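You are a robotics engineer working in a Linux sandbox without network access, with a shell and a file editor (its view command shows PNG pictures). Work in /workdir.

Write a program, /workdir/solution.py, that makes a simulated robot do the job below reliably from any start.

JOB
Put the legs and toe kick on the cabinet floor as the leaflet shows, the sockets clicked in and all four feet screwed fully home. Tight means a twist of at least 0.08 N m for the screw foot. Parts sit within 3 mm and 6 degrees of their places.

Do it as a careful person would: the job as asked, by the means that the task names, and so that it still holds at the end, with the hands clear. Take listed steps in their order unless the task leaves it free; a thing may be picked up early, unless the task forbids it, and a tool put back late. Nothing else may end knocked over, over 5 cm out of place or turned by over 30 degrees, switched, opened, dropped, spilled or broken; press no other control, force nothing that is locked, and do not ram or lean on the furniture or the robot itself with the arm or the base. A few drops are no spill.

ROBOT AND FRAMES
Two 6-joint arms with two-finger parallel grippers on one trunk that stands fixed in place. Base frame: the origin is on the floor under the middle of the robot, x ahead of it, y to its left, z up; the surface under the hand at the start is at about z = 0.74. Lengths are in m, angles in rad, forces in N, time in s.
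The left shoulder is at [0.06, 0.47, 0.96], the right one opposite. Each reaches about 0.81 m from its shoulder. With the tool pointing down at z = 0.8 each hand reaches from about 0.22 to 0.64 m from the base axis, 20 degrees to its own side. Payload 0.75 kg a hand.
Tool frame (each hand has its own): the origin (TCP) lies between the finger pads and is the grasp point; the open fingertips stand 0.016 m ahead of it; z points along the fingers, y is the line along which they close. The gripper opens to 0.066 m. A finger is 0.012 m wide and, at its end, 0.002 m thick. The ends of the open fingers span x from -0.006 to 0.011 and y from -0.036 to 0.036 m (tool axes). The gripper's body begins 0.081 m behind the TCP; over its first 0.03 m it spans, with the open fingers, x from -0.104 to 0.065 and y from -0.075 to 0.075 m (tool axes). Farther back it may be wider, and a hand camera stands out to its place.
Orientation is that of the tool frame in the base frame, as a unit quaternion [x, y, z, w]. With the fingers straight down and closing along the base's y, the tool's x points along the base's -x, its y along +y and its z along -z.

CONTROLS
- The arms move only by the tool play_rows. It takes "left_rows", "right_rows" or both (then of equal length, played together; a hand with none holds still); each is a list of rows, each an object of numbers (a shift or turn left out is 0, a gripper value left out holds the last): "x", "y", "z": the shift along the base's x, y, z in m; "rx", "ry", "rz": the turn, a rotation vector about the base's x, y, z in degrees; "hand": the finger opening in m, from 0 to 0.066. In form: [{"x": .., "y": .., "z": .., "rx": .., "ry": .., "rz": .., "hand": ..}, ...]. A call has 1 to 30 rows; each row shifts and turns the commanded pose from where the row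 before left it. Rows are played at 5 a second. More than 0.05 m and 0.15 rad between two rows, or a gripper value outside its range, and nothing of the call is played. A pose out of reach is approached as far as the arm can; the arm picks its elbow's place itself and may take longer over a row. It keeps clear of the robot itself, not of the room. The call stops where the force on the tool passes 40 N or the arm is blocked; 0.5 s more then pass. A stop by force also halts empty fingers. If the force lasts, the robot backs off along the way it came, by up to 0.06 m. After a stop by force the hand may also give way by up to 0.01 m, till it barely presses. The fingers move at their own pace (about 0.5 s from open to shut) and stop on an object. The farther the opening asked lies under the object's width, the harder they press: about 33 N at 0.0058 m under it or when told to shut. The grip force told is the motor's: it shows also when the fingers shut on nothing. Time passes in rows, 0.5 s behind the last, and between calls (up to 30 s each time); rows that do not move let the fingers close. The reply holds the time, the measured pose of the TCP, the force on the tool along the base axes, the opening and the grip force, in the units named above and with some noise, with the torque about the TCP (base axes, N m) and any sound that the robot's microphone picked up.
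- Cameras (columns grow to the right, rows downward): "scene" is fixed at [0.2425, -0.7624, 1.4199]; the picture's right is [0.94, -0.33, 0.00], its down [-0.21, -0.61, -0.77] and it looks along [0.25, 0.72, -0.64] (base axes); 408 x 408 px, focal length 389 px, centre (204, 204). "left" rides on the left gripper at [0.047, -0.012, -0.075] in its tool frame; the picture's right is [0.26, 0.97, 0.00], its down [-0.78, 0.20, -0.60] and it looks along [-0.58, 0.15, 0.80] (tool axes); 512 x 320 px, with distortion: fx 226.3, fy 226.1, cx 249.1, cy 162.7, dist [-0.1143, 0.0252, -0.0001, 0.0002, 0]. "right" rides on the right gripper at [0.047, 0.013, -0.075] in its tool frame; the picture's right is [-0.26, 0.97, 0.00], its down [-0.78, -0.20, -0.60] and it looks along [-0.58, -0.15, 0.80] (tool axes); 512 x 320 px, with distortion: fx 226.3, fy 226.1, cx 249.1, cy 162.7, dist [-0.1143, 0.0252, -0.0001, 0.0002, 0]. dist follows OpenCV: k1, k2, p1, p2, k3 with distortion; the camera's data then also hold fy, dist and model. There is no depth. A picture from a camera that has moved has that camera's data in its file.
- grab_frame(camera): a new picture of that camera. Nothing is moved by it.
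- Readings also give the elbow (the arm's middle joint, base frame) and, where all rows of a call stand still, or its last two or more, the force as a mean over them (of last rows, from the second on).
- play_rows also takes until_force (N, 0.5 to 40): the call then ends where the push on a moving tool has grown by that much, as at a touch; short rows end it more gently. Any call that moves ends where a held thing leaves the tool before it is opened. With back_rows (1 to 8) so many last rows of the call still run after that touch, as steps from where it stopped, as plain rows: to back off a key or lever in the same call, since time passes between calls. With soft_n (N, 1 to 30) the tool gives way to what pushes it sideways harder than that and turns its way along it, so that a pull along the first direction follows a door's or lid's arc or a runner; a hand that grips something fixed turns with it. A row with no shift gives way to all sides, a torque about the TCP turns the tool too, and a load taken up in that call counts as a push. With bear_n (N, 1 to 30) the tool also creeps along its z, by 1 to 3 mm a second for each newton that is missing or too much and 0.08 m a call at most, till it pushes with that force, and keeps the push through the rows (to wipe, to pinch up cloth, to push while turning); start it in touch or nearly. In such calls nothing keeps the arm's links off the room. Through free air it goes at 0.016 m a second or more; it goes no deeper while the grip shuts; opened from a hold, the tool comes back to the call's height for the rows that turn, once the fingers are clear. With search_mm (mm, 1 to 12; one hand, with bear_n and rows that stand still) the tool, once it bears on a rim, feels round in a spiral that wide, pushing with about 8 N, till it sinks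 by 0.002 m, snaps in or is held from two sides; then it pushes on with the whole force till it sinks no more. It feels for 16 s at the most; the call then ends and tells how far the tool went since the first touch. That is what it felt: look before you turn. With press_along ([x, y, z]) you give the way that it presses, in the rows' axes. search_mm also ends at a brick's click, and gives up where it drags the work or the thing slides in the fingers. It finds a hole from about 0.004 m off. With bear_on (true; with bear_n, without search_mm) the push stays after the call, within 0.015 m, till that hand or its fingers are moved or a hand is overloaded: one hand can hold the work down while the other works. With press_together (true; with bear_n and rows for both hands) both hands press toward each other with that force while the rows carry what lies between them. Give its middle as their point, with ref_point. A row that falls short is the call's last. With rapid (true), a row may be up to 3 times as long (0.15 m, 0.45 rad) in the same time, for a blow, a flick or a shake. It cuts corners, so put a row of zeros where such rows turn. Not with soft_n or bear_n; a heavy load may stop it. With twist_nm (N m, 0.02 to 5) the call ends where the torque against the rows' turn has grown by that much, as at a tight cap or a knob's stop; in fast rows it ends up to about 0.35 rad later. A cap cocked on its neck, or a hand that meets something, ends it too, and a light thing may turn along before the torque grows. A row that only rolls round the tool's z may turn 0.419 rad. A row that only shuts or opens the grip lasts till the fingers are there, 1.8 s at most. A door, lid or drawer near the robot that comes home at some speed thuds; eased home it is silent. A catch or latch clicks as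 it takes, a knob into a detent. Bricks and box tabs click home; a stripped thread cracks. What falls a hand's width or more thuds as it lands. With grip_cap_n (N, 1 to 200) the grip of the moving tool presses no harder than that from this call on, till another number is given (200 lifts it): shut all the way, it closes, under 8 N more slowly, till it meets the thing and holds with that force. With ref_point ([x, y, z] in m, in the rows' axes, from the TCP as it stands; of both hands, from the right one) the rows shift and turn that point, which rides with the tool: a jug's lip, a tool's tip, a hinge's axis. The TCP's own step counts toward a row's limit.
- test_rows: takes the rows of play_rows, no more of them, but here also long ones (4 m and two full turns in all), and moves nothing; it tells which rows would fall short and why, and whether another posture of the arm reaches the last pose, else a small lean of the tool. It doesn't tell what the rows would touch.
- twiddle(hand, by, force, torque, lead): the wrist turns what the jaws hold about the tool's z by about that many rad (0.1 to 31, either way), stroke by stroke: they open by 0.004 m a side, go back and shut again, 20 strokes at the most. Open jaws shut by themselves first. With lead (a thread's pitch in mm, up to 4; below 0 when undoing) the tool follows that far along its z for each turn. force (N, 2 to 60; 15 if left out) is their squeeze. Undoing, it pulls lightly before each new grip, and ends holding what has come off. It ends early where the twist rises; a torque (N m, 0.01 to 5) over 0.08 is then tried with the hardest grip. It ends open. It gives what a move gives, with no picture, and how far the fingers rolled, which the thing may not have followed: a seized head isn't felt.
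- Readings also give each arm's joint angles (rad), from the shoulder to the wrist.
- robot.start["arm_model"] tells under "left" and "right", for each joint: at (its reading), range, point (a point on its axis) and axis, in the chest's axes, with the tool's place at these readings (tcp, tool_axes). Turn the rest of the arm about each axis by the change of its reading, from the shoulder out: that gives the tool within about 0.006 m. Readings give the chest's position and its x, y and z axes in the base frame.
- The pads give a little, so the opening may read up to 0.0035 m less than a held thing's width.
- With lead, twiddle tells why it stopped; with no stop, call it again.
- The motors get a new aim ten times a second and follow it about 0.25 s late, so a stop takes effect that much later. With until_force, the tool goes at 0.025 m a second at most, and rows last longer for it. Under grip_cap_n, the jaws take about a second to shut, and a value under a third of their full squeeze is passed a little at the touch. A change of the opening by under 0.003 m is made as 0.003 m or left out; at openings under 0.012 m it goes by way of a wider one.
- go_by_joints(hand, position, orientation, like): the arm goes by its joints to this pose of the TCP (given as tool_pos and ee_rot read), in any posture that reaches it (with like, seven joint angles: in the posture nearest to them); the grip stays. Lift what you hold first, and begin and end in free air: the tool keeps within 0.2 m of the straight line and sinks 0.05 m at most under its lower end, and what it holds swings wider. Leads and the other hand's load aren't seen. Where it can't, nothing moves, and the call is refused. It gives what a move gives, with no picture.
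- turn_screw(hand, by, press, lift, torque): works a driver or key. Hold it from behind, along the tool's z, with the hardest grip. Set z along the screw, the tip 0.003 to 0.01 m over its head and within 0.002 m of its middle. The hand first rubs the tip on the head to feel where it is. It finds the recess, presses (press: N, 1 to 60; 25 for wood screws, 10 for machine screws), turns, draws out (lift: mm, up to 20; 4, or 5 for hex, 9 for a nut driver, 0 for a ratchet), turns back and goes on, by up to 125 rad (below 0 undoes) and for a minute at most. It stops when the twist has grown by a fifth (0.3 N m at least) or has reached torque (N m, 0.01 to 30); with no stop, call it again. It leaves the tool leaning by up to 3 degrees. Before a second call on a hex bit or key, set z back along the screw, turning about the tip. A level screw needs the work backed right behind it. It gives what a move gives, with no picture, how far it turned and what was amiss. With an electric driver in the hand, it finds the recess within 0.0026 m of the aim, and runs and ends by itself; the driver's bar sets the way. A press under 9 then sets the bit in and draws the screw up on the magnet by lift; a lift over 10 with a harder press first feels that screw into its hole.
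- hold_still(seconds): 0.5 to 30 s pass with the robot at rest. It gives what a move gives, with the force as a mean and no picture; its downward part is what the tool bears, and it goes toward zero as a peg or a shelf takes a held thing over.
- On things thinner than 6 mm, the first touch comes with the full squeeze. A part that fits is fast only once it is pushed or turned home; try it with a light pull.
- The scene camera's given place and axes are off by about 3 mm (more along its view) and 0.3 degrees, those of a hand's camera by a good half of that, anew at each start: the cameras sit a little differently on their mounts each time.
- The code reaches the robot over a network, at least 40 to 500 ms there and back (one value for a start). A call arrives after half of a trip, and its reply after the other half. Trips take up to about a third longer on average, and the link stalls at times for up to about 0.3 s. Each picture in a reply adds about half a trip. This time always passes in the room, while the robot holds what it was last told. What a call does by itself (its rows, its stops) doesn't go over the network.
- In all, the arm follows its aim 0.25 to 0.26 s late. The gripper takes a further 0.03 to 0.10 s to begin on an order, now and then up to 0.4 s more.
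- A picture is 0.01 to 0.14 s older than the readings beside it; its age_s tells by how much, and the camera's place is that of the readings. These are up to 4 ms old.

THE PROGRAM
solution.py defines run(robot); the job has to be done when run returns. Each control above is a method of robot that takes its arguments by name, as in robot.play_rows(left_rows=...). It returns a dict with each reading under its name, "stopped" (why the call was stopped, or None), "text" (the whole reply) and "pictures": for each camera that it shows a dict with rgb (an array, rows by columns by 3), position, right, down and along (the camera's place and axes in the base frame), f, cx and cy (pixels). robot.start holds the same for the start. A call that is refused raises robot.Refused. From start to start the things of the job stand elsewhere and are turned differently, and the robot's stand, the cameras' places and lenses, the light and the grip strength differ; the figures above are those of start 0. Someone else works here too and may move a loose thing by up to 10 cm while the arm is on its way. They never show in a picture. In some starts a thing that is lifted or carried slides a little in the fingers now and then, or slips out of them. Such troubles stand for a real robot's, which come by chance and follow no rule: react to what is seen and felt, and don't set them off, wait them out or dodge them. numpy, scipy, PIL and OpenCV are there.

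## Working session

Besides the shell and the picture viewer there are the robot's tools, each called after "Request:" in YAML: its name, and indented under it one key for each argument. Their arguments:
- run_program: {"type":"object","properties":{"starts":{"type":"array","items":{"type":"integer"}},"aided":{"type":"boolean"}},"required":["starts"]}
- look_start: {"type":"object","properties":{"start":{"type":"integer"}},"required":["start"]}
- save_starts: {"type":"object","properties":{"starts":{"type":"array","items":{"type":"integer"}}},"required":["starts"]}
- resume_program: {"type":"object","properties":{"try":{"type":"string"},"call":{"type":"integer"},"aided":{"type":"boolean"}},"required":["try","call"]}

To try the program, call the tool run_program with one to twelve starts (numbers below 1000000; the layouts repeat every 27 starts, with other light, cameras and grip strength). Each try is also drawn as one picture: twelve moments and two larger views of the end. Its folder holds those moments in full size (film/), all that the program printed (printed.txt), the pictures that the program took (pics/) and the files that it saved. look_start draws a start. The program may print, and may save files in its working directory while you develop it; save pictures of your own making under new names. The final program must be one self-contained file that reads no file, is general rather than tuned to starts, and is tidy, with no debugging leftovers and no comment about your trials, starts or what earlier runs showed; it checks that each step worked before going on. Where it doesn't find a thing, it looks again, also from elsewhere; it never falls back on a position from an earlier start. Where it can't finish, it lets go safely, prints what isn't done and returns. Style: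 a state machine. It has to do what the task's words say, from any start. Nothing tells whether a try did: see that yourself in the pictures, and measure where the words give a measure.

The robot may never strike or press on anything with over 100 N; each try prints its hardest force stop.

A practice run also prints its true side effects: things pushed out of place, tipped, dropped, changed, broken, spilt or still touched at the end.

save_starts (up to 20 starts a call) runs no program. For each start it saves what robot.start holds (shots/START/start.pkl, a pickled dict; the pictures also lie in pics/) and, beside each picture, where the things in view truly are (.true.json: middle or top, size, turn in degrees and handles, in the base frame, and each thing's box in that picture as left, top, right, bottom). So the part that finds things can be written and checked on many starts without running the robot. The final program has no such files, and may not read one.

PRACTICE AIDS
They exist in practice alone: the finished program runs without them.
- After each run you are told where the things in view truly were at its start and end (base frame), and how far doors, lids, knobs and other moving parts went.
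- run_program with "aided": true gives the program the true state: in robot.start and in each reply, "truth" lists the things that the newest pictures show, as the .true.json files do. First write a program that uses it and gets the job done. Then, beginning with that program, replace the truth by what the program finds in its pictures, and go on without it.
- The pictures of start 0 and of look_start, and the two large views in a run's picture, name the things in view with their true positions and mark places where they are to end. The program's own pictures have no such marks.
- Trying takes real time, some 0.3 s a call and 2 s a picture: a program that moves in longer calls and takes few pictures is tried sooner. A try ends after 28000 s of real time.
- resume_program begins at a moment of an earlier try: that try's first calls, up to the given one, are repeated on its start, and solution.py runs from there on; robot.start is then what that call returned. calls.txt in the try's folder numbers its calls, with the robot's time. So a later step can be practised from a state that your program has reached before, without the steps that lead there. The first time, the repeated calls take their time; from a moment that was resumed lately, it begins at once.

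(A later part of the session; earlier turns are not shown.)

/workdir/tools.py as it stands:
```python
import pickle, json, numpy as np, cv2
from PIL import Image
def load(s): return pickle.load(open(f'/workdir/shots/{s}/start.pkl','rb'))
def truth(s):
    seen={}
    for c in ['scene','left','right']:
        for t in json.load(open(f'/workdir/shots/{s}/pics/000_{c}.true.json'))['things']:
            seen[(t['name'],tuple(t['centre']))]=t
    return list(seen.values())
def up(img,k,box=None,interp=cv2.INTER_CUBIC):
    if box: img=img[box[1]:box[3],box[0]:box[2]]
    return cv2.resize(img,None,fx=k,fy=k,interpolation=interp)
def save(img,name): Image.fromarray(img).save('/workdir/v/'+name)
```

View /workdir/v/g0.png

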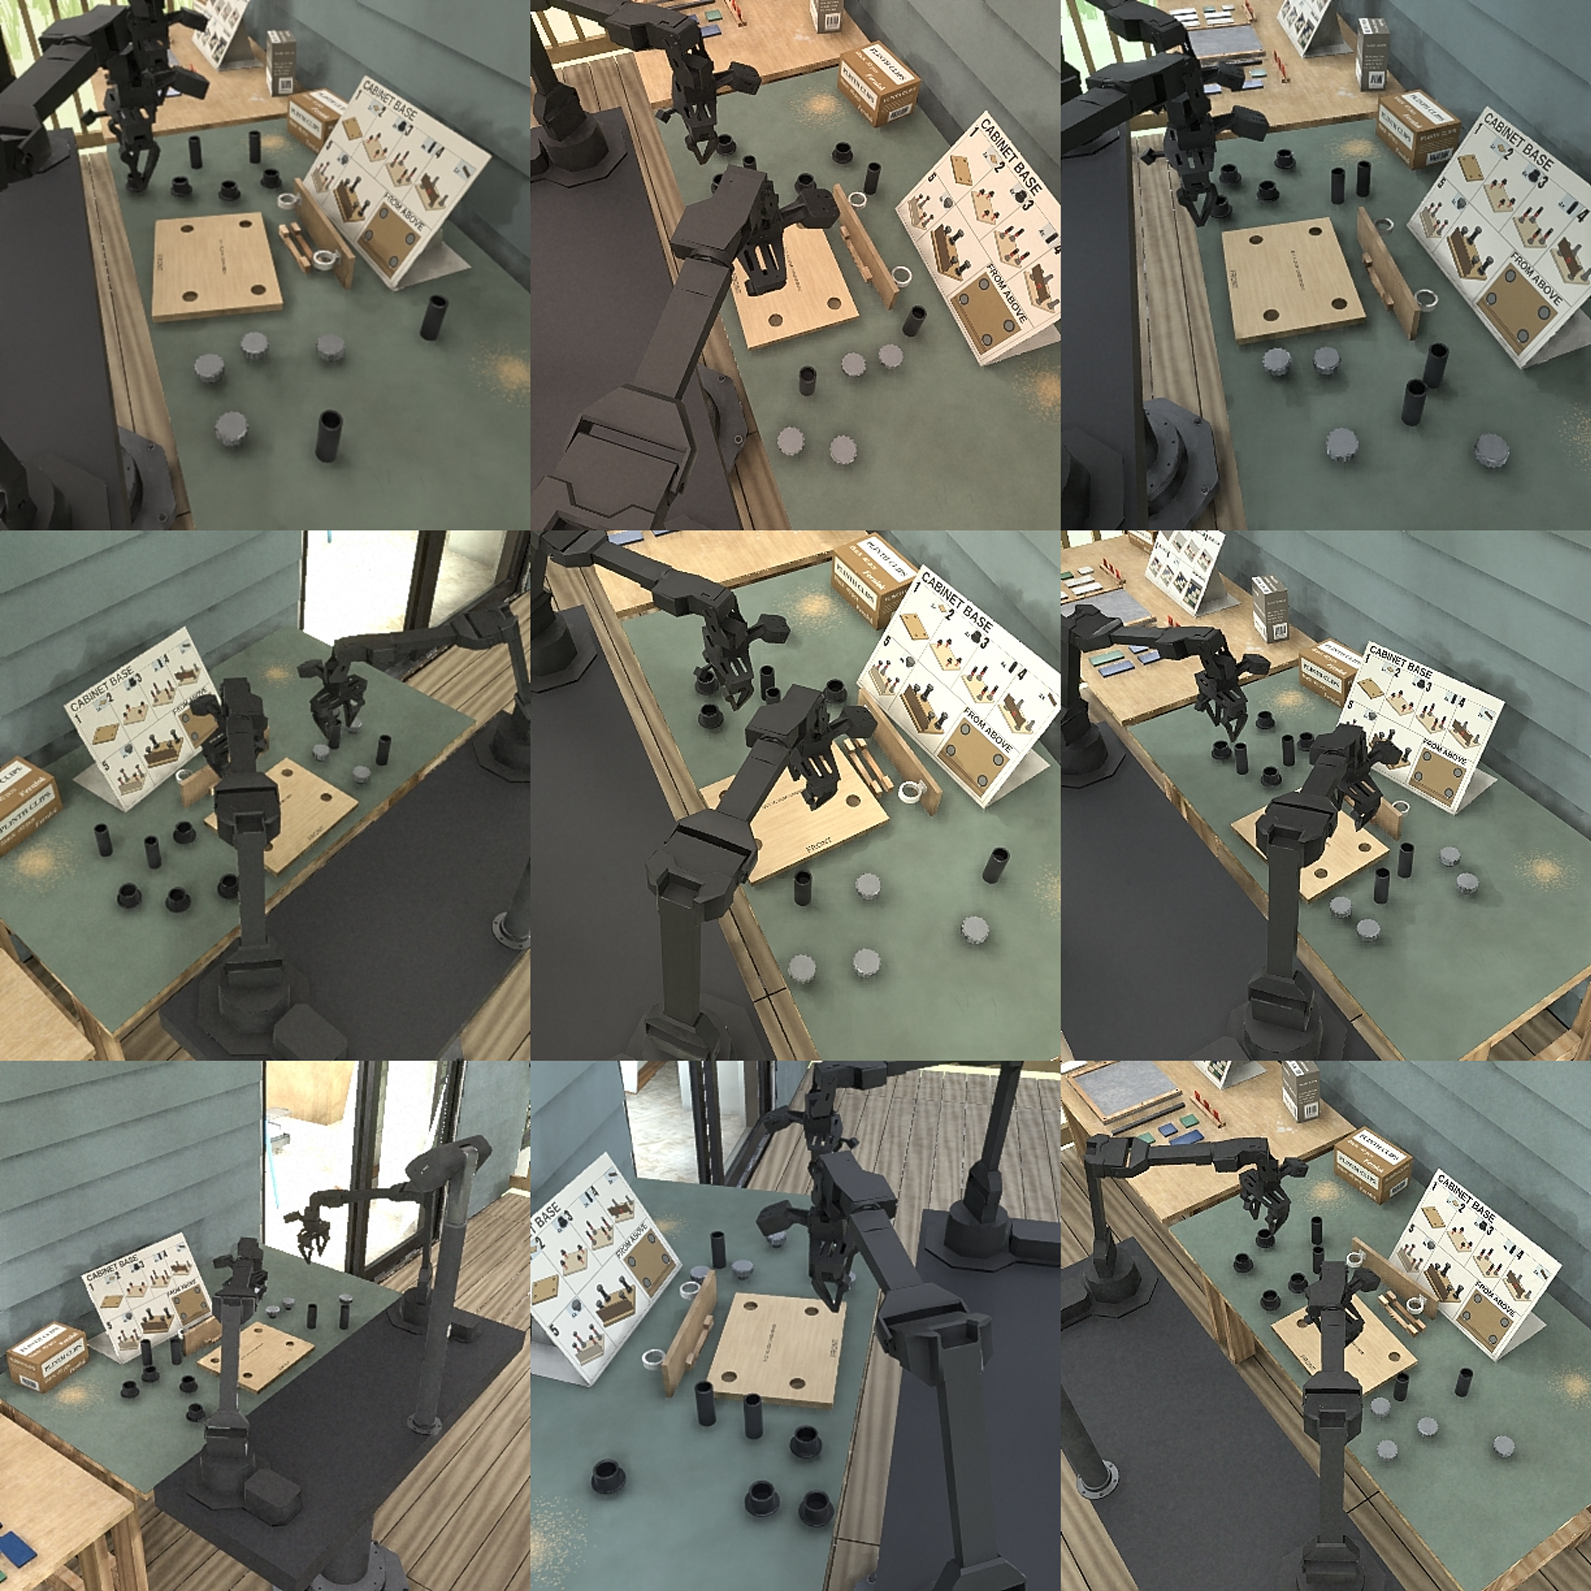

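View /workdir/v/g1.png

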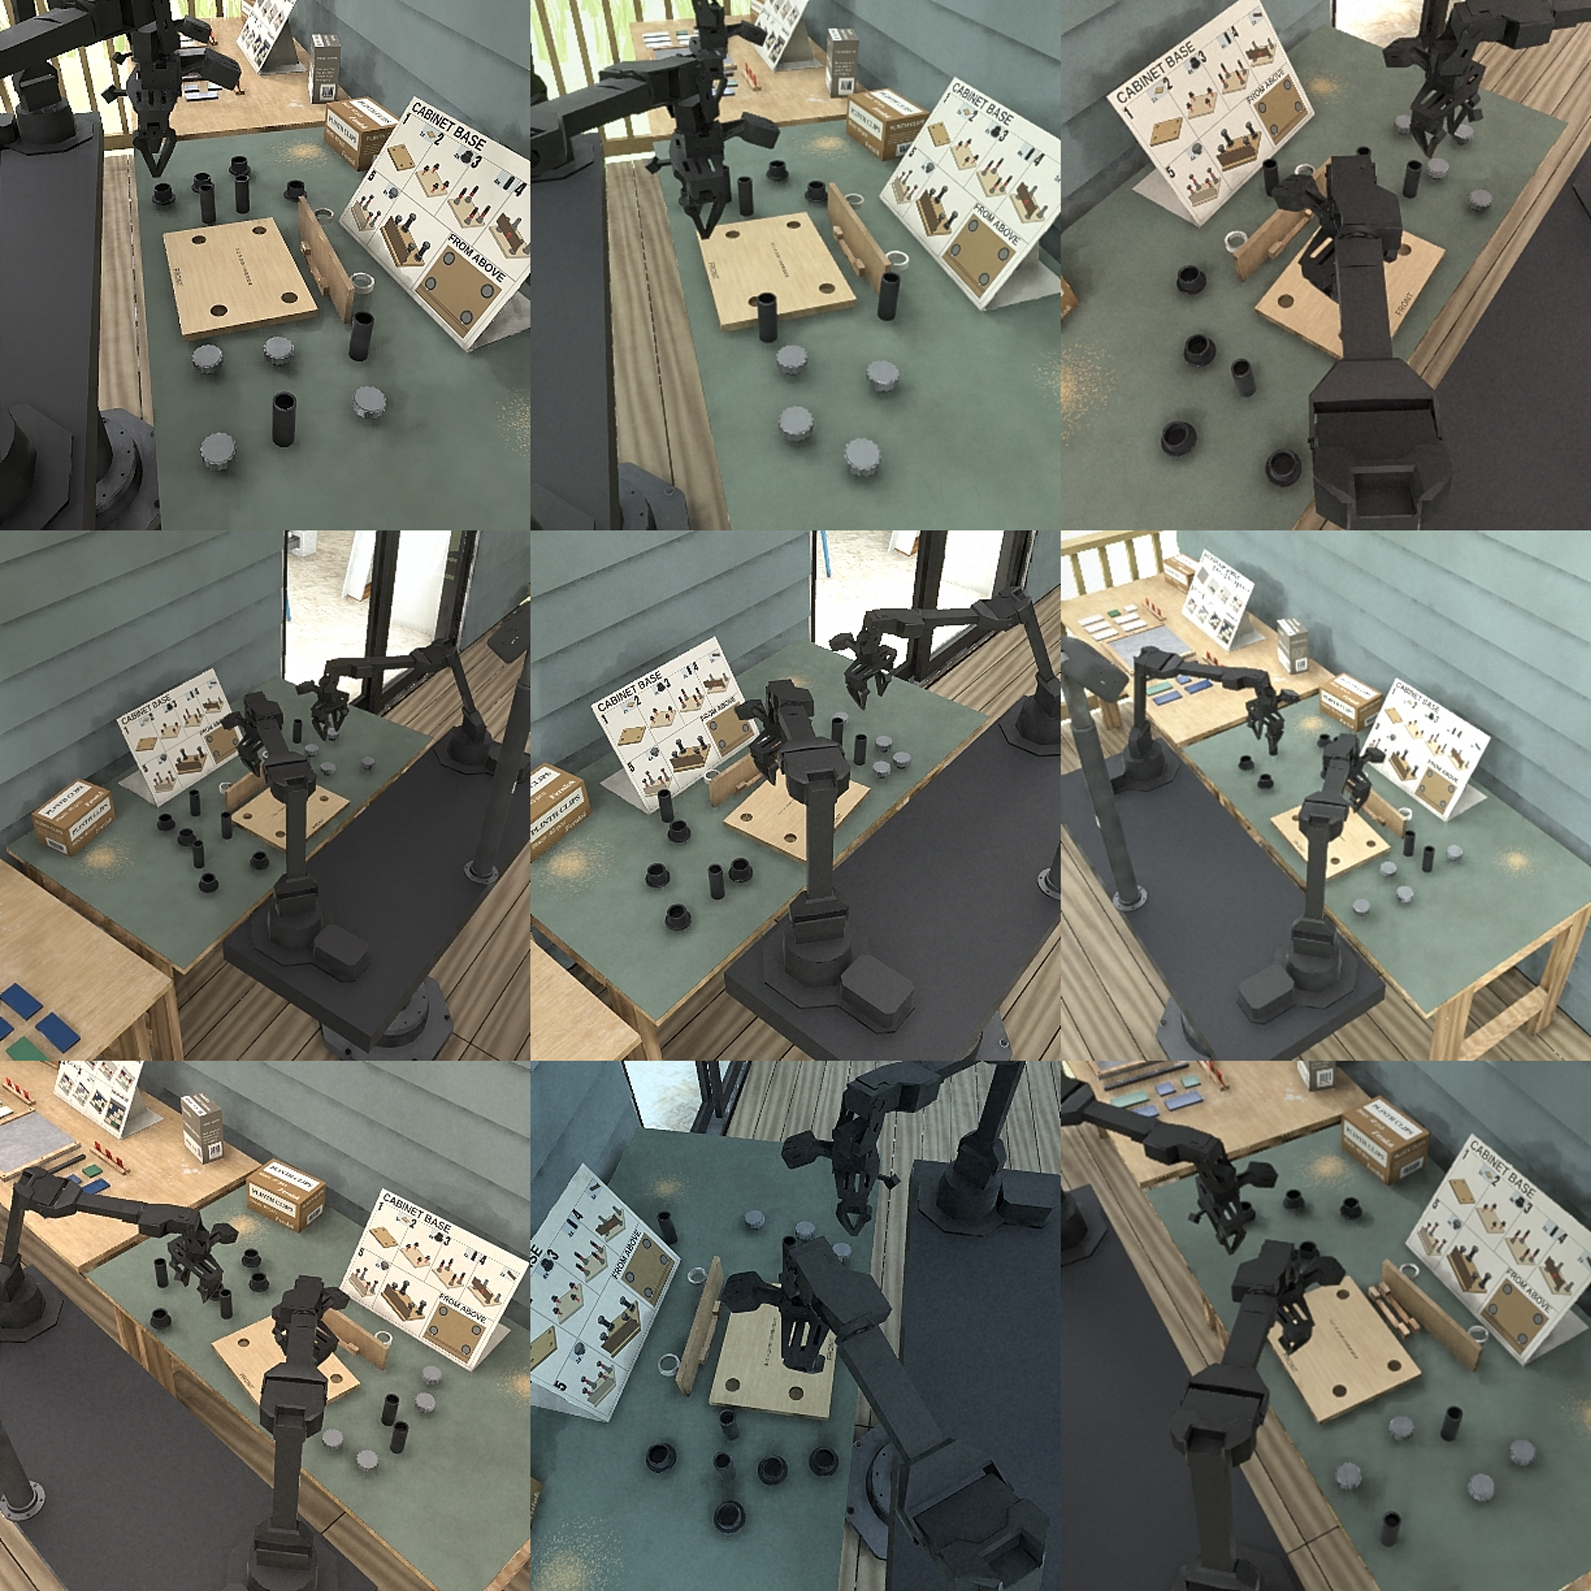

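View /workdir/v/g2.png

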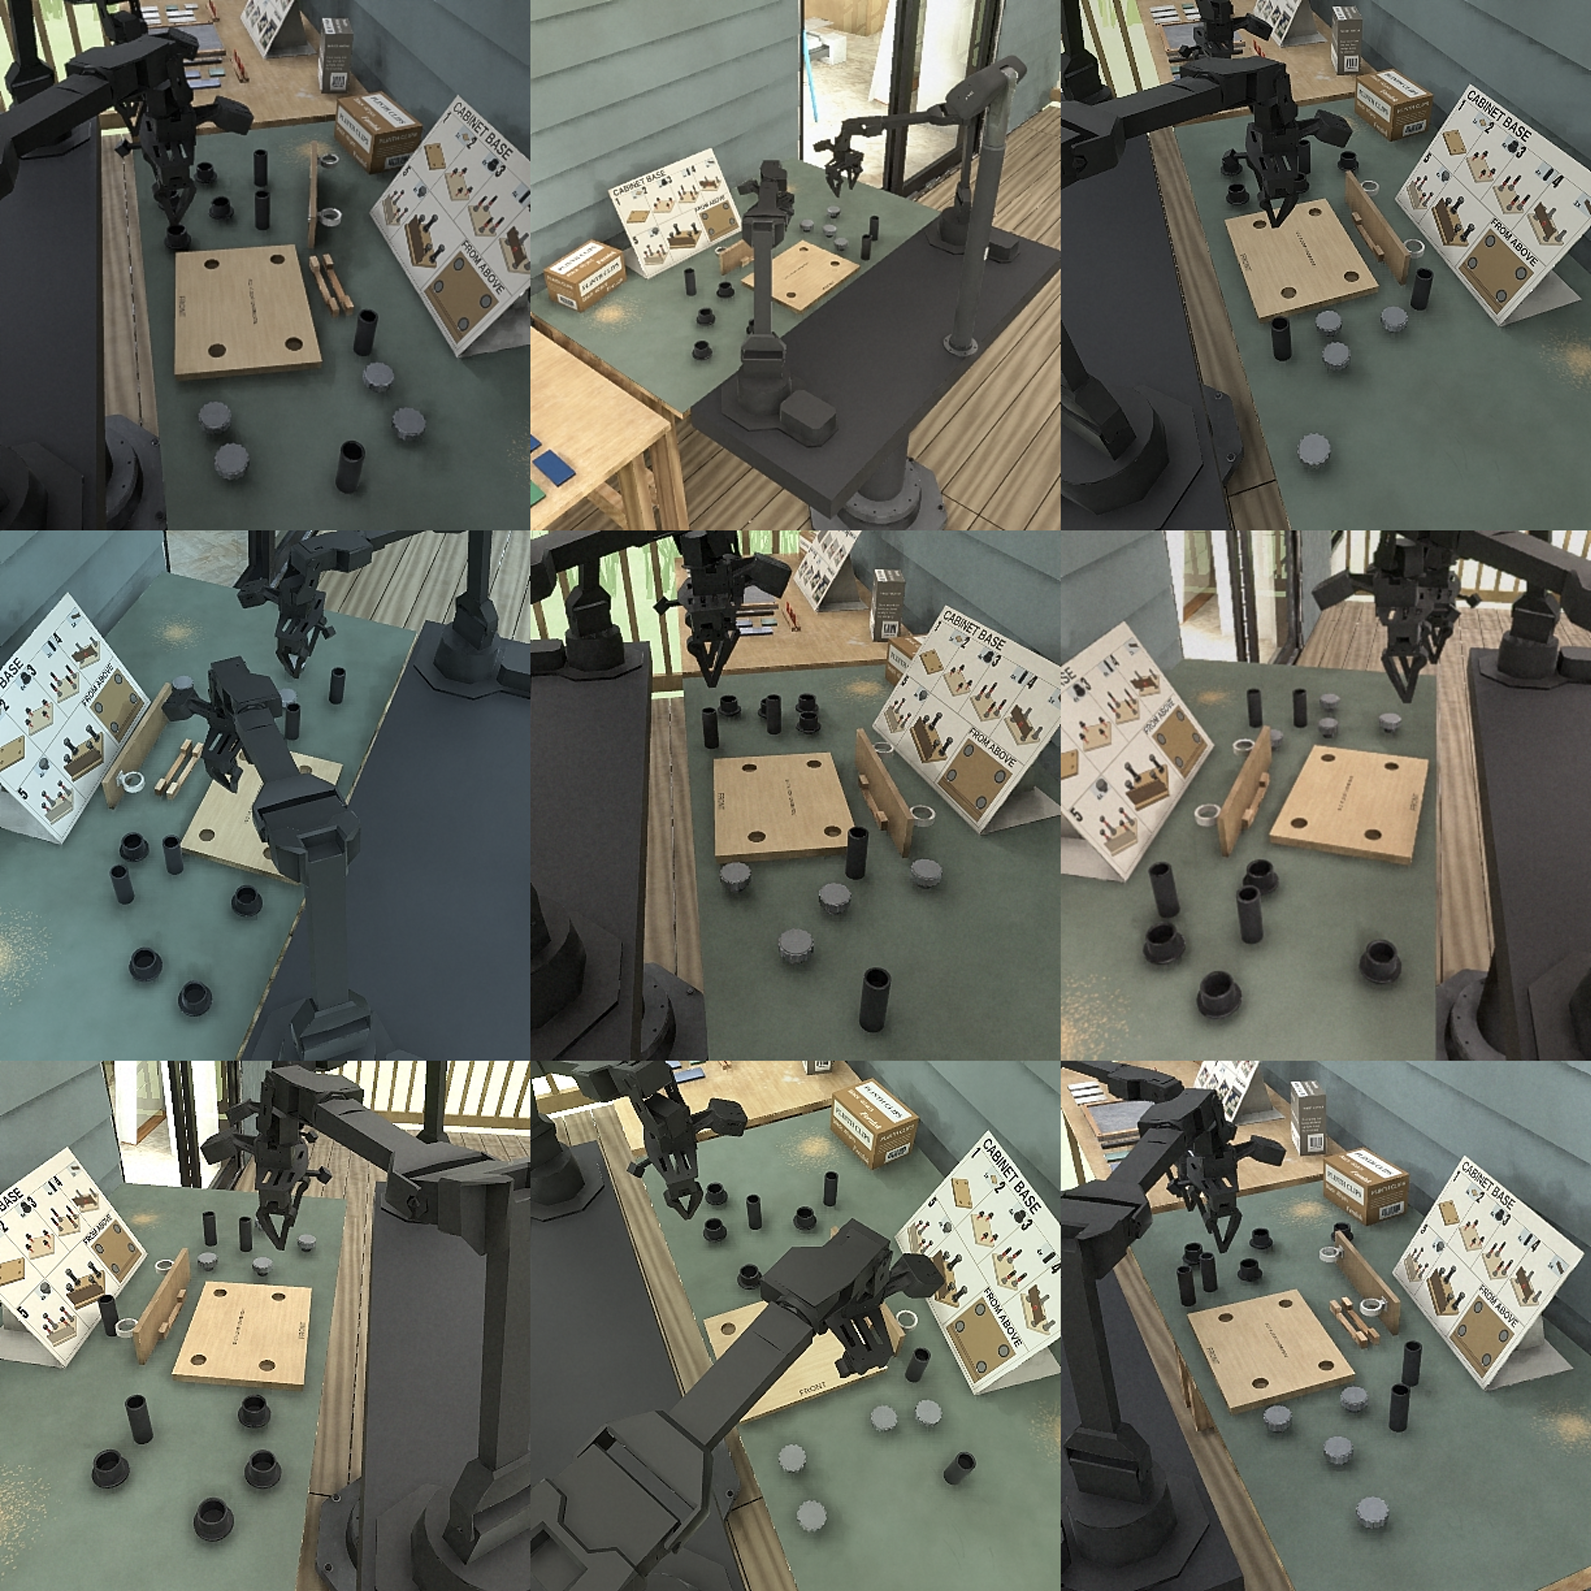

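Request:
look_start:
  start: 2

```text
clock: 0.0
left_tool_pos: [0.3338, 0.1181, 0.9783]
left_ee_rot: [0.001, 1.0, 0.006, -0.004]
left_contact_force: [0.6, 0.0, 0.2]
left_moment: [0.01, 0.0, -0.03]
left_opening: 0.066
left_finger_force: 0.1
left_joint angles: [0.909, 0.326, 0.0, 1.403, 0.0, 1.428, 0.908]
left_elbow: [0.1541, 0.3501, 1.2251]
right_tool_pos: [0.317, -0.1582, 1.027]
right_ee_rot: [-0.001, 1.0, -0.004, -0.004]
right_contact_force: [0.5, 0.0, 1.5]
right_moment: [-0.04, 0.03, -0.01]
right_opening: 0.066
right_finger_force: 0.0
right_joint angles: [0.881, 0.162, 0.0, 1.475, 0.0, 1.517, 0.88]
right_elbow: [0.1282, -0.387, 1.2459]
chest position: [0.0, 0.0001, 0.96]
chest axes: [[1.0, -0.0004, 0.0], [0.0004, 1.0, 0.0], [0.0, 0.0, 1.0]]
pictures: runs/003_start2/pics/000_scene.png, runs/003_start2/pics/000_right.png, runs/003_start2/pics/000_left.png
```

View /workdir/runs/003_start2/pics/000_scene.png

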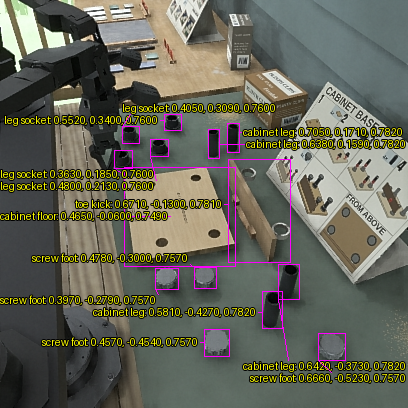

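```bash
cd /workdir; python3 -c "
from tools import *
ims=[]
for s in range(0,12):
    st=load(s); ims.append(np.hstack([st['pictures']['left']['rgb'],st['pictures']['right']['rgb']]))
save(np.hstack([np.vstack(ims[:6]),np.vstack(ims[6:])]),'a.png')
for s in range(40):
    st=load(s); print(s,[ (c,st['pictures'][c]['f'],st['pictures'][c]['cx'],st['pictures'][c]['cy'],st['pictures'][c].get('dist'), st['pictures'][c]['rgb'].shape) for c in ['left']], st['pictures']['scene']['rgb'].shape, st['pictures']['scene'].get('dist'), st['arm_model']['left']['point'][1])
"
```

```text
0 [('left', 226.3, 249.1, 162.7, array([-1.143e-01,  2.520e-02, -1.000e-04,  2.000e-04,  0.000e+00]), (320, 512, 3))] (408, 408, 3) None [0.06, 0.47, 0.0]
1 [('left', 226.3, 249.1, 162.7, array([-1.143e-01,  2.520e-02, -1.000e-04,  2.000e-04,  0.000e+00]), (320, 512, 3))] (408, 408, 3) None [0.06, 0.47, 0.0]
2 [('left', 226.3, 249.1, 162.7, array([-1.143e-01,  2.520e-02, -1.000e-04,  2.000e-04,  0.000e+00]), (320, 512, 3))] (408, 408, 3) None [0.06, 0.47, 0.0]
3 [('left', 226.3, 249.1, 162.7, array([-1.143e-01,  2.520e-02, -1.000e-04,  2.000e-04,  0.000e+00]), (320, 512, 3))] (408, 408, 3) None [0.06, 0.47, 0.0]
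4 [('left', 226.3, 249.1, 162.7, array([-1.143e-01,  2.520e-02, -1.000e-04,  2.000e-04,  0.000e+00]), (320, 512, 3))] (408, 408, 3) None [0.06, 0.47, 0.0]
5 [('left', 226.3, 249.1, 162.7, array([-1.143e-01,  2.520e-02, -1.000e-04,  2.000e-04,  0.000e+00]), (320, 512, 3))] (408, 408, 3) None [0.06, 0.47, 0.0]
6 [('left', 226.3, 249.1, 162.7, array([-1.143e-01,  2.520e-02, -1.000e-04,  2.000e-04,  0.000e+00]), (320, 512, 3))] (408, 408, 3) None [0.06, 0.47, 0.0]
7 [('left', 226.3, 249.1, 162.7, array([-1.143e-01,  2.520e-02, -1.000e-04,  2.000e-04,  0.000e+00]), (320, 512, 3))] (408, 408, 3) None [0.06, 0.47, 0.0]
8 [('left', 226.3, 249.1, 162.7, array([-1.143e-01,  2.520e-02, -1.000e-04,  2.000e-04,  0.000e+00]), (320, 512, 3))] (408, 408, 3) None [0.06, 0.47, 0.0]
9 [('left', 226.3, 249.1, 162.7, array([-1.143e-01,  2.520e-02, -1.000e-04,  2.000e-04,  0.000e+00]), (320, 512, 3))] (408, 408, 3) None [0.06, 0.47, 0.0]
10 [('left', 226.3, 249.1, 162.7, array([-1.143e-01,  2.520e-02, -1.000e-04,  2.000e-04,  0.000e+00]), (320, 512, 3))] (408, 408, 3) None [0.06, 0.47, 0.0]
11 [('left', 226.3, 249.1, 162.7, array([-1.143e-01,  2.520e-02, -1.000e-04,  2.000e-04,  0.000e+00]), (320, 512, 3))] (408, 408, 3) None [0.06, 0.47, 0.0]
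12 [('left', 226.3, 249.1, 162.7, array([-1.143e-01,  2.520e-02, -1.000e-04,  2.000e-04,  0.000e+00]), (320, 512, 3))] (408, 408, 3) None [0.06, 0.47, 0.0]
13 [('left', 226.3, 249.1, 162.7, array([-1.143e-01,  2.520e-02, -1.000e-04,  2.000e-04,  0.000e+00]), (320, 512, 3))] (408, 408, 3) None [0.06, 0.47, 0.0]
14 [('left', 226.3, 249.1, 162.7, array([-1.143e-01,  2.520e-02, -1.000e-04,  2.000e-04,  0.000e+00]), (320, 512, 3))] (408, 408, 3) None [0.06, 0.47, 0.0]
15 [('left', 226.3, 249.1, 162.7, array([-1.143e-01,  2.520e-02, -1.000e-04,  2.000e-04,  0.000e+00]), (320, 512, 3))] (408, 408, 3) None [0.06, 0.47, 0.0]
16 [('left', 226.3, 249.1, 162.7, array([-1.143e-01,  2.520e-02, -1.000e-04,  2.000e-04,  0.000e+00]), (320, 512, 3))] (408, 408, 3) None [0.06, 0.47, 0.0]
17 [('left', 226.3, 249.1, 162.7, array([-1.143e-01,  2.520e-02, -1.000e-04,  2.000e-04,  0.000e+00]), (320, 512, 3))] (408, 408, 3) None [0.06, 0.47, 0.0]
18 [('left', 226.3, 249.1, 162.7, array([-1.143e-01,  2.520e-02, -1.000e-04,  2.000e-04,  0.000e+00]), (320, 512, 3))] (408, 408, 3) None [0.06, 0.47, 0.0]
19 [('left', 226.3, 249.1, 162.7, array([-1.143e-01,  2.520e-02, -1.000e-04,  2.000e-04,  0.000e+00]), (320, 512, 3))] (408, 408, 3) None [0.06, 0.47, 0.0]
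20 [('left', 226.3, 249.1, 162.7, array([-1.143e-01,  2.520e-02, -1.000e-04,  2.000e-04,  0.000e+00]), (320, 512, 3))] (408, 408, 3) None [0.06, 0.47, 0.0]
21 [('left', 226.3, 249.1, 162.7, array([-1.143e-01,  2.520e-02, -1.000e-04,  2.000e-04,  0.000e+00]), (320, 512, 3))] (408, 408, 3) None [0.06, 0.47, 0.0]
22 [('left', 226.3, 249.1, 162.7, array([-1.143e-01,  2.520e-02, -1.000e-04,  2.000e-04,  0.000e+00]), (320, 512, 3))] (408, 408, 3) None [0.06, 0.47, 0.0]
23 [('left', 226.3, 249.1, 162.7, array([-1.143e-01,  2.520e-02, -1.000e-04,  2.000e-04,  0.000e+00]), (320, 512, 3))] (408, 408, 3) None [0.06, 0.47, 0.0]
24 [('left', 226.3, 249.1, 162.7, array([-1.143e-01,  2.520e-02, -1.000e-04,  2.000e-04,  0.000e+00]), (320, 512, 3))] (408, 408, 3) None [0.06, 0.47, 0.0]
25 [('left', 226.3, 249.1, 162.7, array([-1.143e-01,  2.520e-02, -1.000e-04,  2.000e-04,  0.000e+00]), (320, 512, 3))] (408, 408, 3) None [0.06, 0.47, 0.0]
26 [('left', 226.3, 249.1, 162.7, array([-1.143e-01,  2.520e-02, -1.000e-04,  2.000e-04,  0.000e+00]), (320, 512, 3))] (408, 408, 3) None [0.06, 0.47, 0.0]
27 [('left', 226.3, 249.1, 162.7, array([-1.143e-01,  2.520e-02, -1.000e-04,  2.000e-04,  0.000e+00]), (320, 512, 3))] (408, 408, 3) None [0.06, 0.47, 0.0]
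28 [('left', 226.3, 249.1, 162.7, array([-1.143e-01,  2.520e-02, -1.000e-04,  2.000e-04,  0.000e+00]), (320, 512, 3))] (408, 408, 3) None [0.06, 0.47, 0.0]
29 [('left', 226.3, 249.1, 162.7, array([-1.143e-01,  2.520e-02, -1.000e-04,  2.000e-04,  0.000e+00]), (320, 512, 3))] (408, 408, 3) None [0.06, 0.47, 0.0]
30 [('left', 226.3, 249.1, 162.7, array([-1.143e-01,  2.520e-02, -1.000e-04,  2.000e-04,  0.000e+00]), (320, 512, 3))] (408, 408, 3) None [0.06, 0.47, 0.0]
31 [('left', 226.3, 249.1, 162.7, array([-1.143e-01,  2.520e-02, -1.000e-04,  2.000e-04,  0.000e+00]), (320, 512, 3))] (408, 408, 3) None [0.06, 0.47, 0.0]
32 [('left', 226.3, 249.1, 162.7, array([-1.143e-01,  2.520e-02, -1.000e-04,  2.000e-04,  0.000e+00]), (320, 512, 3))] (408, 408, 3) None [0.06, 0.47, 0.0]
33 [('left', 226.3, 249.1, 162.7, array([-1.143e-01,  2.520e-02, -1.000e-04,  2.000e-04,  0.000e+00]), (320, 512, 3))] (408, 408, 3) None [0.06, 0.47, 0.0]
34 [('left', 226.3, 249.1, 162.7, array([-1.143e-01,  2.520e-02, -1.000e-04,  2.000e-04,  0.000e+00]), (320, 512, 3))] (408, 408, 3) None [0.06, 0.47, 0.0]
35 [('left', 226.3, 249.1, 162.7, array([-1.143e-01,  2.520e-02, -1.000e-04,  2.000e-04,  0.000e+00]), (320, 512, 3))] (408, 408, 3) None [0.06, 0.47, 0.0]
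36 [('left', 226.3, 249.1, 162.7, array([-1.143e-01,  2.520e-02, -1.000e-04,  2.000e-04,  0.000e+00]), (320, 512, 3))] (408, 408, 3) None [0.06, 0.47, 0.0]
37 [('left', 226.3, 249.1, 162.7, array([-1.143e-01,  2.520e-02, -1.000e-04,  2.000e-04,  0.000e+00]), (320, 512, 3))] (408, 408, 3) None [0.06, 0.47, 0.0]
38 [('left', 226.3, 249.1, 162.7, array([-1.143e-01,  2.520e-02, -1.000e-04,  2.000e-04,  0.000e+00]), (320, 512, 3))] (408, 408, 3) None [0.06, 0.47, 0.0]
39 [('left', 226.3, 249.1, 162.7, array([-1.143e-01,  2.520e-02, -1.000e-04,  2.000e-04,  0.000e+00]), (320, 512, 3))] (408, 408, 3) None [0.06, 0.47, 0.0]
```

View /workdir/v/a.png

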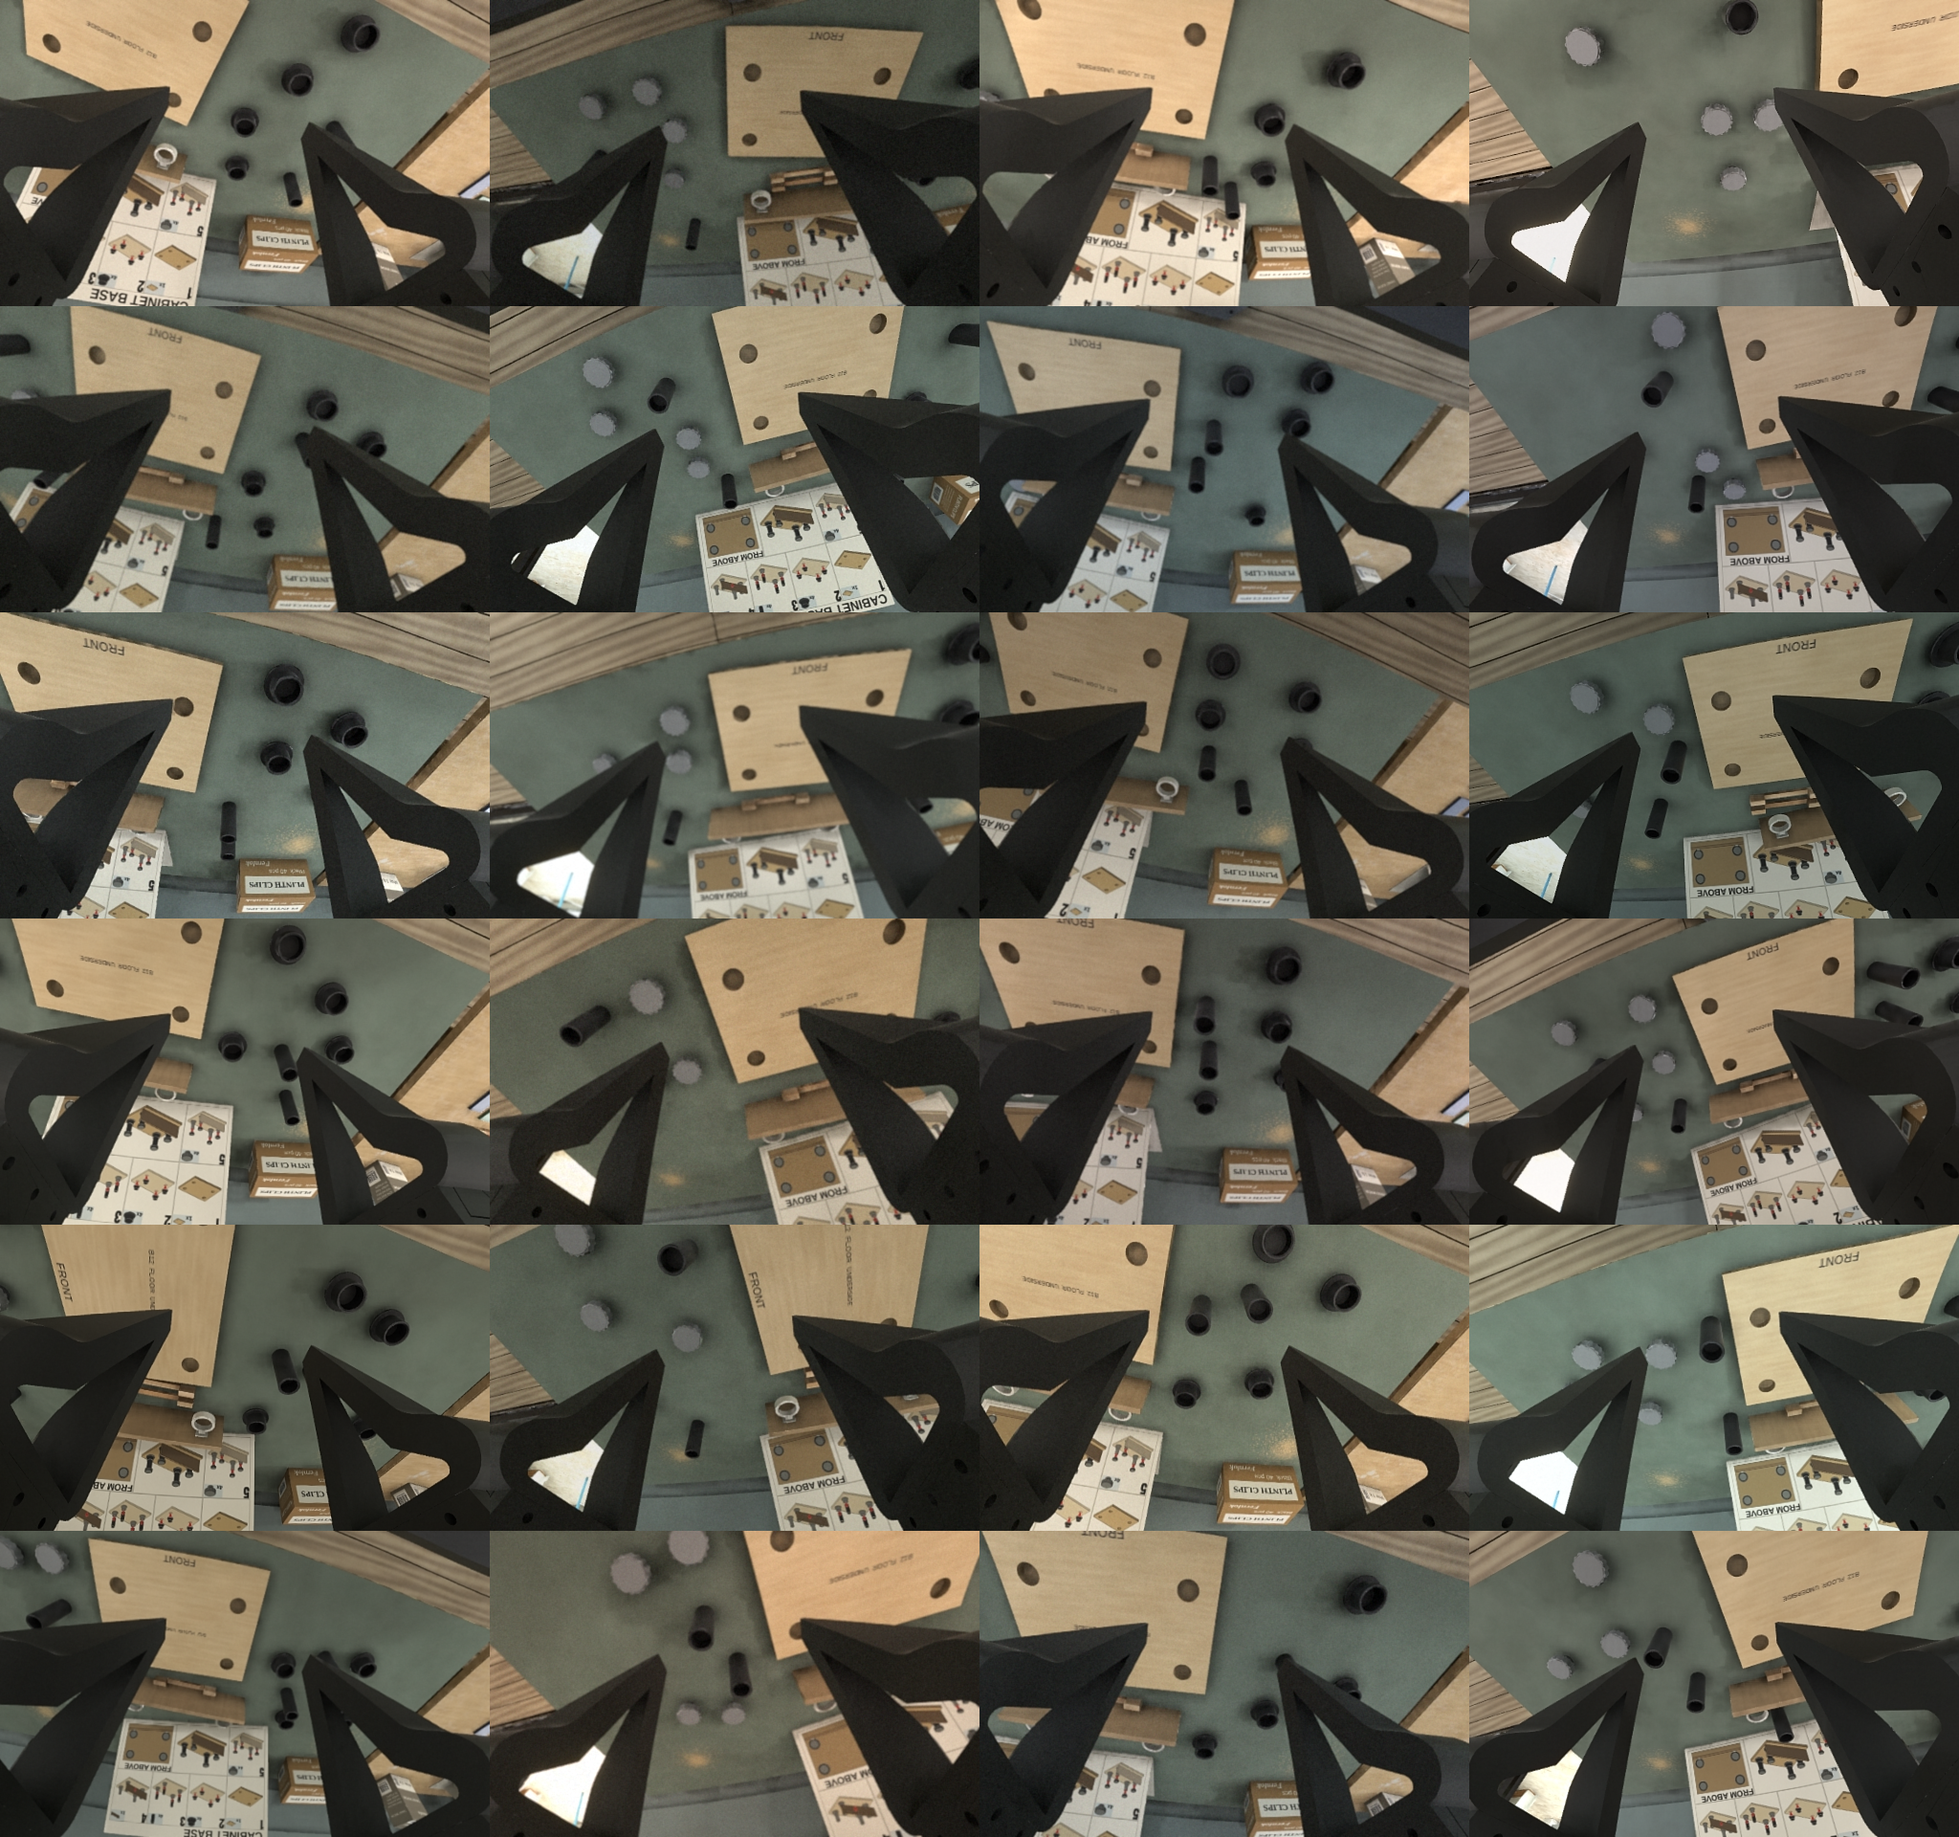

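```bash
cd /workdir; mkdir -p exp; cat > exp/base0.py <<'E'
import numpy as np, pickle, time, os
from scipy.spatial.transform import Rotation as Rot
LOG=[]
R0=np.diag([-1.,1,-1])
def rz(a): return Rot.from_euler('z',a,degrees=True).as_matrix()
def ry(a): return Rot.from_euler('y',a,degrees=True).as_matrix()
def rx(a): return Rot.from_euler('x',a,degrees=True).as_matrix()
class H:
    def __init__(s,robot):
        s.r=robot; s.last=robot.start
        s.cmd={h:(np.array(s.last[h+'_tool_pos']),Rot.from_quat(s.last[h+'_ee_rot']).as_matrix()) for h in('left','right')}
        LOG.append(('start',{},robot.start))
    def call(s,name,show=False,**k):
        t=time.time(); r=getattr(s.r,name)(**k); LOG.append((name,k,r))
        if 'left_tool_pos' in r: s.last=r
        if show: print('>>',name,round(time.time()-t,2),list(r['pictures']) if 'pictures' in r else None,'\n',r['text'])
        return r
    def go(s,h,p,R,hand=None,step=0.03,still=0,show=False,**kw):
        p0,Q0=s.cmd[h]; p=np.array(p,float); rv=Rot.from_matrix(R@Q0.T).as_rotvec()
        n=int(max(1,np.ceil(np.linalg.norm(p-p0)/step),np.ceil(np.linalg.norm(rv)/0.12)))
        d=(p-p0)/n; w=np.degrees(rv/n)
        row=dict(x=d[0],y=d[1],z=d[2],rx=w[0],ry=w[1],rz=w[2]); row={k:float(v) for k,v in row.items()}
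        if hand is not None: row['hand']=hand
        rows=[row]*n+[{'x':0.}]*still
        for i in range(0,len(rows),30): r=s.call('play_rows',show=show,**{h+'_rows':rows[i:i+30]},**kw)
        s.cmd[h]=(p,R)
        e=np.array(r[h+'_tool_pos'])-p; er=Rot.from_matrix(Rot.from_quat(r[h+'_ee_rot']).as_matrix()@R.T).as_rotvec(degrees=True)
        print(h,'go',p.round(3),'err mm',(e*1e3).round(1),er.round(1),'F',r[h+'_contact_force'],'t',r['clock'],r['stopped'])
        return r
    def snap(s,c,show=False): return s.call('grab_frame',show=show,camera=c)
def dump(): pickle.dump(LOG,open('log.pkl','wb'))
E
cat > exp/e1.py <<'E'
def run(robot):
    print(os.getcwd(), os.listdir('.'), os.cpu_count(), os.path.exists('/workdir/tools.py'), [a for a in dir(robot) if not a.startswith('_')])
    h=H(robot)
    try:
        h.call('play_rows',True,left_rows=[{'x':0.}]*2)
        h.call('play_rows',True,left_rows=[{'x':0.}]*2)
        h.snap('left',True)
        h.call('hold_still',True,seconds=0.5)
        h.call('test_rows',True,left_rows=[{'x':0.3,'z':-0.2}])
        h.go('right',[0.25,-0.45,1.05],R0)
        # leaflet
        h.go('left',[0.55,0.15,1.02],ry(-35)@R0,show=True); h.snap('left')
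        h.go('left',[0.66,0.10,0.98],ry(-45)@R0); h.snap('left')
        h.go('left',[0.68,0.05,1.05],ry(-55)@R0); h.snap('left')
        h.go('left',[0.45,0.15,1.0],R0)
        for p,R in [([0.42,0.10,1.0],R0),([0.42,0.10,0.9],R0),([0.42,0.15,0.95],rz(-50)@R0),([0.42,0.15,0.95],rz(-50)@ry(-30)@R0),
                    ([0.35,0.15,0.85],rz(-50)@ry(-45)@R0),([0.403,0.329,0.86],R0),([0.403,0.329,0.81],R0),([0.36,0.329,0.81],ry(-30)@R0),([0.3,0.45,1.05],R0)]:
            h.go('left',p,R); h.snap('left')
        for p,R in [([0.42,-0.10,1.0],R0),([0.42,-0.10,0.9],R0),([0.55,-0.10,0.88],rz(20)@ry(-25)@R0),([0.413,-0.222,0.86],R0),([0.413,-0.222,0.81],R0),([0.47,-0.268,0.81],ry(-40)@R0),([0.453,-0.429,0.90],R0),([0.453,-0.429,0.86],R0)]:
            h.go('right',p,R); h.snap('right')
        h.snap('scene')
    finally: dump()
E
cat exp/base0.py exp/e1.py > solution.py
```

```text
(no output)
```

Request:
run_program:
  starts: [0]
  aided: true

```text
start 0: the program ran to its end; ended at 66 s after 48 calls; force stops 1, the hardest at 45 N; side effects: none; picture: runs/004_start0/film.png
truly, at the start (base frame, m): cabinet floor middle [0.408, 0.037, 0.749], turned -101.0 degrees; cabinet leg middle [0.629, 0.429, 0.782], turned -72.0 degrees; cabinet leg middle [0.47, 0.452, 0.782], turned -34.0 degrees; cabinet leg middle [0.721, -0.28, 0.782], turned -111.0 degrees; cabinet leg middle [0.453, -0.429, 0.782], turned 62.0 degrees; toe kick middle [0.617, 0.027, 0.781], turned 88.0 degrees; leg socket middle [0.403, 0.329, 0.76], turned 139.0 degrees; leg socket middle [0.627, 0.292, 0.76], turned 30.0 degrees; leg socket middle [0.302, 0.388, 0.76], turned -102.0 degrees; leg socket middle [0.511, 0.27, 0.76], turned -166.0 degrees; screw foot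 middle [0.532, -0.268, 0.757], turned -169.0 degrees; screw foot middle [0.332, -0.361, 0.757], turned -41.0 degrees; screw foot middle [0.413, -0.222, 0.757], turned -118.0 degrees; screw foot middle [0.329, -0.244, 0.757], turned -93.0 degrees
truly, at the end (base frame, m): cabinet floor middle [0.408, 0.037, 0.749], turned -101.0 degrees; cabinet leg middle [0.629, 0.429, 0.782], turned -72.0 degrees; cabinet leg middle [0.47, 0.452, 0.782], turned -34.0 degrees; cabinet leg middle [0.721, -0.28, 0.782], turned -111.0 degrees; cabinet leg middle [0.453, -0.429, 0.782], turned 62.0 degrees; toe kick middle [0.617, 0.027, 0.781], turned 88.0 degrees; leg socket middle [0.406, 0.325, 0.76], turned 138.0 degrees; leg socket middle [0.627, 0.292, 0.76], turned 30.0 degrees; leg socket middle [0.302, 0.388, 0.76], turned -102.0 degrees; leg socket middle [0.511, 0.27, 0.76], turned -166.0 degrees; screw foot middle [0.332, -0.361, 0.757], turned -41.0 degrees; screw foot middle [0.413, -0.222, 0.757], turned -118.0 degrees; screw foot middle [0.329, -0.244, 0.757], turned -93.0 degrees
]
right_elbow: [-0.0461, -0.4791, 1.2471]
left joints allow a turn about the tool's z of: [3.84, -2.094]
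chest position: [0.0001, -0.0001, 0.9601]
chest axes: [[1.0, 0.0, 0.0], [0.0, 1.0, 0.0], [0.0, 0.0, 1.0]]
left go [0.55 0.15 1.02] err mm [-4.2  0.5 -1.6] [ 0.1  0.6 -0.6] F [-14.7, 12.8, -4.4] t 10.8 None
left go [0.66 0.1  0.98] err mm [-3.6  0.4  3.6] [-0.3 -0.5 -1. ] F [-8.8, 6.5, 0.2] t 13.5 None
left go [0.68 0.05 1.05] err mm [-24.1  50.9 -72.5] [ 0.1 10.  -0.9] F [-6.7, 4.9, 1.1] t 15.2 None
left go [0.45 0.15 1.  ] err mm [-21.1  48.9 -84.2] [ 0.8 10.6  0. ] F [17.3, -11.8, -2.1] t 18.5 None
left go [0.42 0.1  1.  ] err mm [-23.   55.5 -77.7] [ 0.7 10.4  0.1] F [-4.8, 3.8, -5.2] t 19.9 None
left go [0.42 0.1  0.9 ] err mm [-22.5  52.3 -63.2] [-0.5  9.3  0.3] F [3.4, -1.4, 6.0] t 22.2 None
left go [0.42 0.15 0.95] err mm [-25.6  51.2 -82. ] [7.6 8.1 0.1] F [12.2, -10.9, -6.3] t 25.5 None
left go [0.42 0.15 0.95] err mm [-26.   52.3 -79. ] [ 8.   8.5 -0.4] F [11.7, -11.2, -4.0] t 28.2 None
left go [0.35 0.15 0.85] err mm [ -1.9  49.1 -35.8] [ 9.8  9.1 -1. ] F [1.5, 2.2, 2.6] t 30.7 None
left go [0.403 0.329 0.86 ] err mm [ -8.   50.6 -38.7] [-0.8 13.6 -0.3] F [-13.1, 2.9, 2.7] t 34.3 None
left go [0.403 0.329 0.81 ] err mm [  0.7  48.7 -14. ] [-1.6 12.1 -1.8] F [4.1, -0.5, 3.5] t 36.5 stopped in row 2 (left hand): the force on the tool passed its limit at 45 N (the readings are from after the stop); the commanded pose is now the measured one
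left go [0.36  0.329 0.81 ] err mm [ -0.4  51.8 -17.4] [-0.2 13.3 -1.4] F [11.6, -3.0, -8.6] t 39.0 None
left go [0.3  0.45 1.05] err mm [  4.5  47.3 -16. ] [-1.6 12.4 -1.4] F [-3.2, -1.2, -8.1] t 42.7 None
right go [ 0.42 -0.1   1.  ] err mm [-2.5 -2.6  0.8] [0.1 0.3 0. ] F [-16.0, -18.0, -8.4] t 47.0 None
right go [ 0.42 -0.1   0.9 ] err mm [-0.9 -1.   6.9] [ 0.6 -0.1 -0.1] F [2.8, 4.4, 5.4] t 49.3 None
right go [ 0.55 -0.1   0.88] err mm [-4.7 -2.1 -2.2] [0.  1.3 0.1] F [-17.0, -13.1, 0.5] t 51.8 None
right go [ 0.413 -0.222  0.86 ] err mm [ 0.2  0.5 -8.7] [-0.2  0.9  0.5] F [13.5, 10.4, -5.9] t 54.8 None
right go [ 0.413 -0.222  0.81 ] err mm [-0.3  0.4  7.1] [ 0.7 -0.2  0.3] F [3.3, 1.3, 5.2] t 56.6 None
right go [ 0.47  -0.268  0.81 ] err mm [-3.3 -1.1 -2.9] [0.4 0.8 0. ] F [7.8, 5.5, -4.5] t 59.4 None
right go [ 0.453 -0.429  0.9  ] err mm [-2.6  0.9  2.4] [0.9 0.1 0.1] F [-13.6, -0.7, -1.2] t 62.3 None
right go [ 0.453 -0.429  0.86 ] err mm [1.1 0.1 8.9] [ 1.  -0.2  0.1] F [3.2, 2.1, 5.7] t 64.2 None
```

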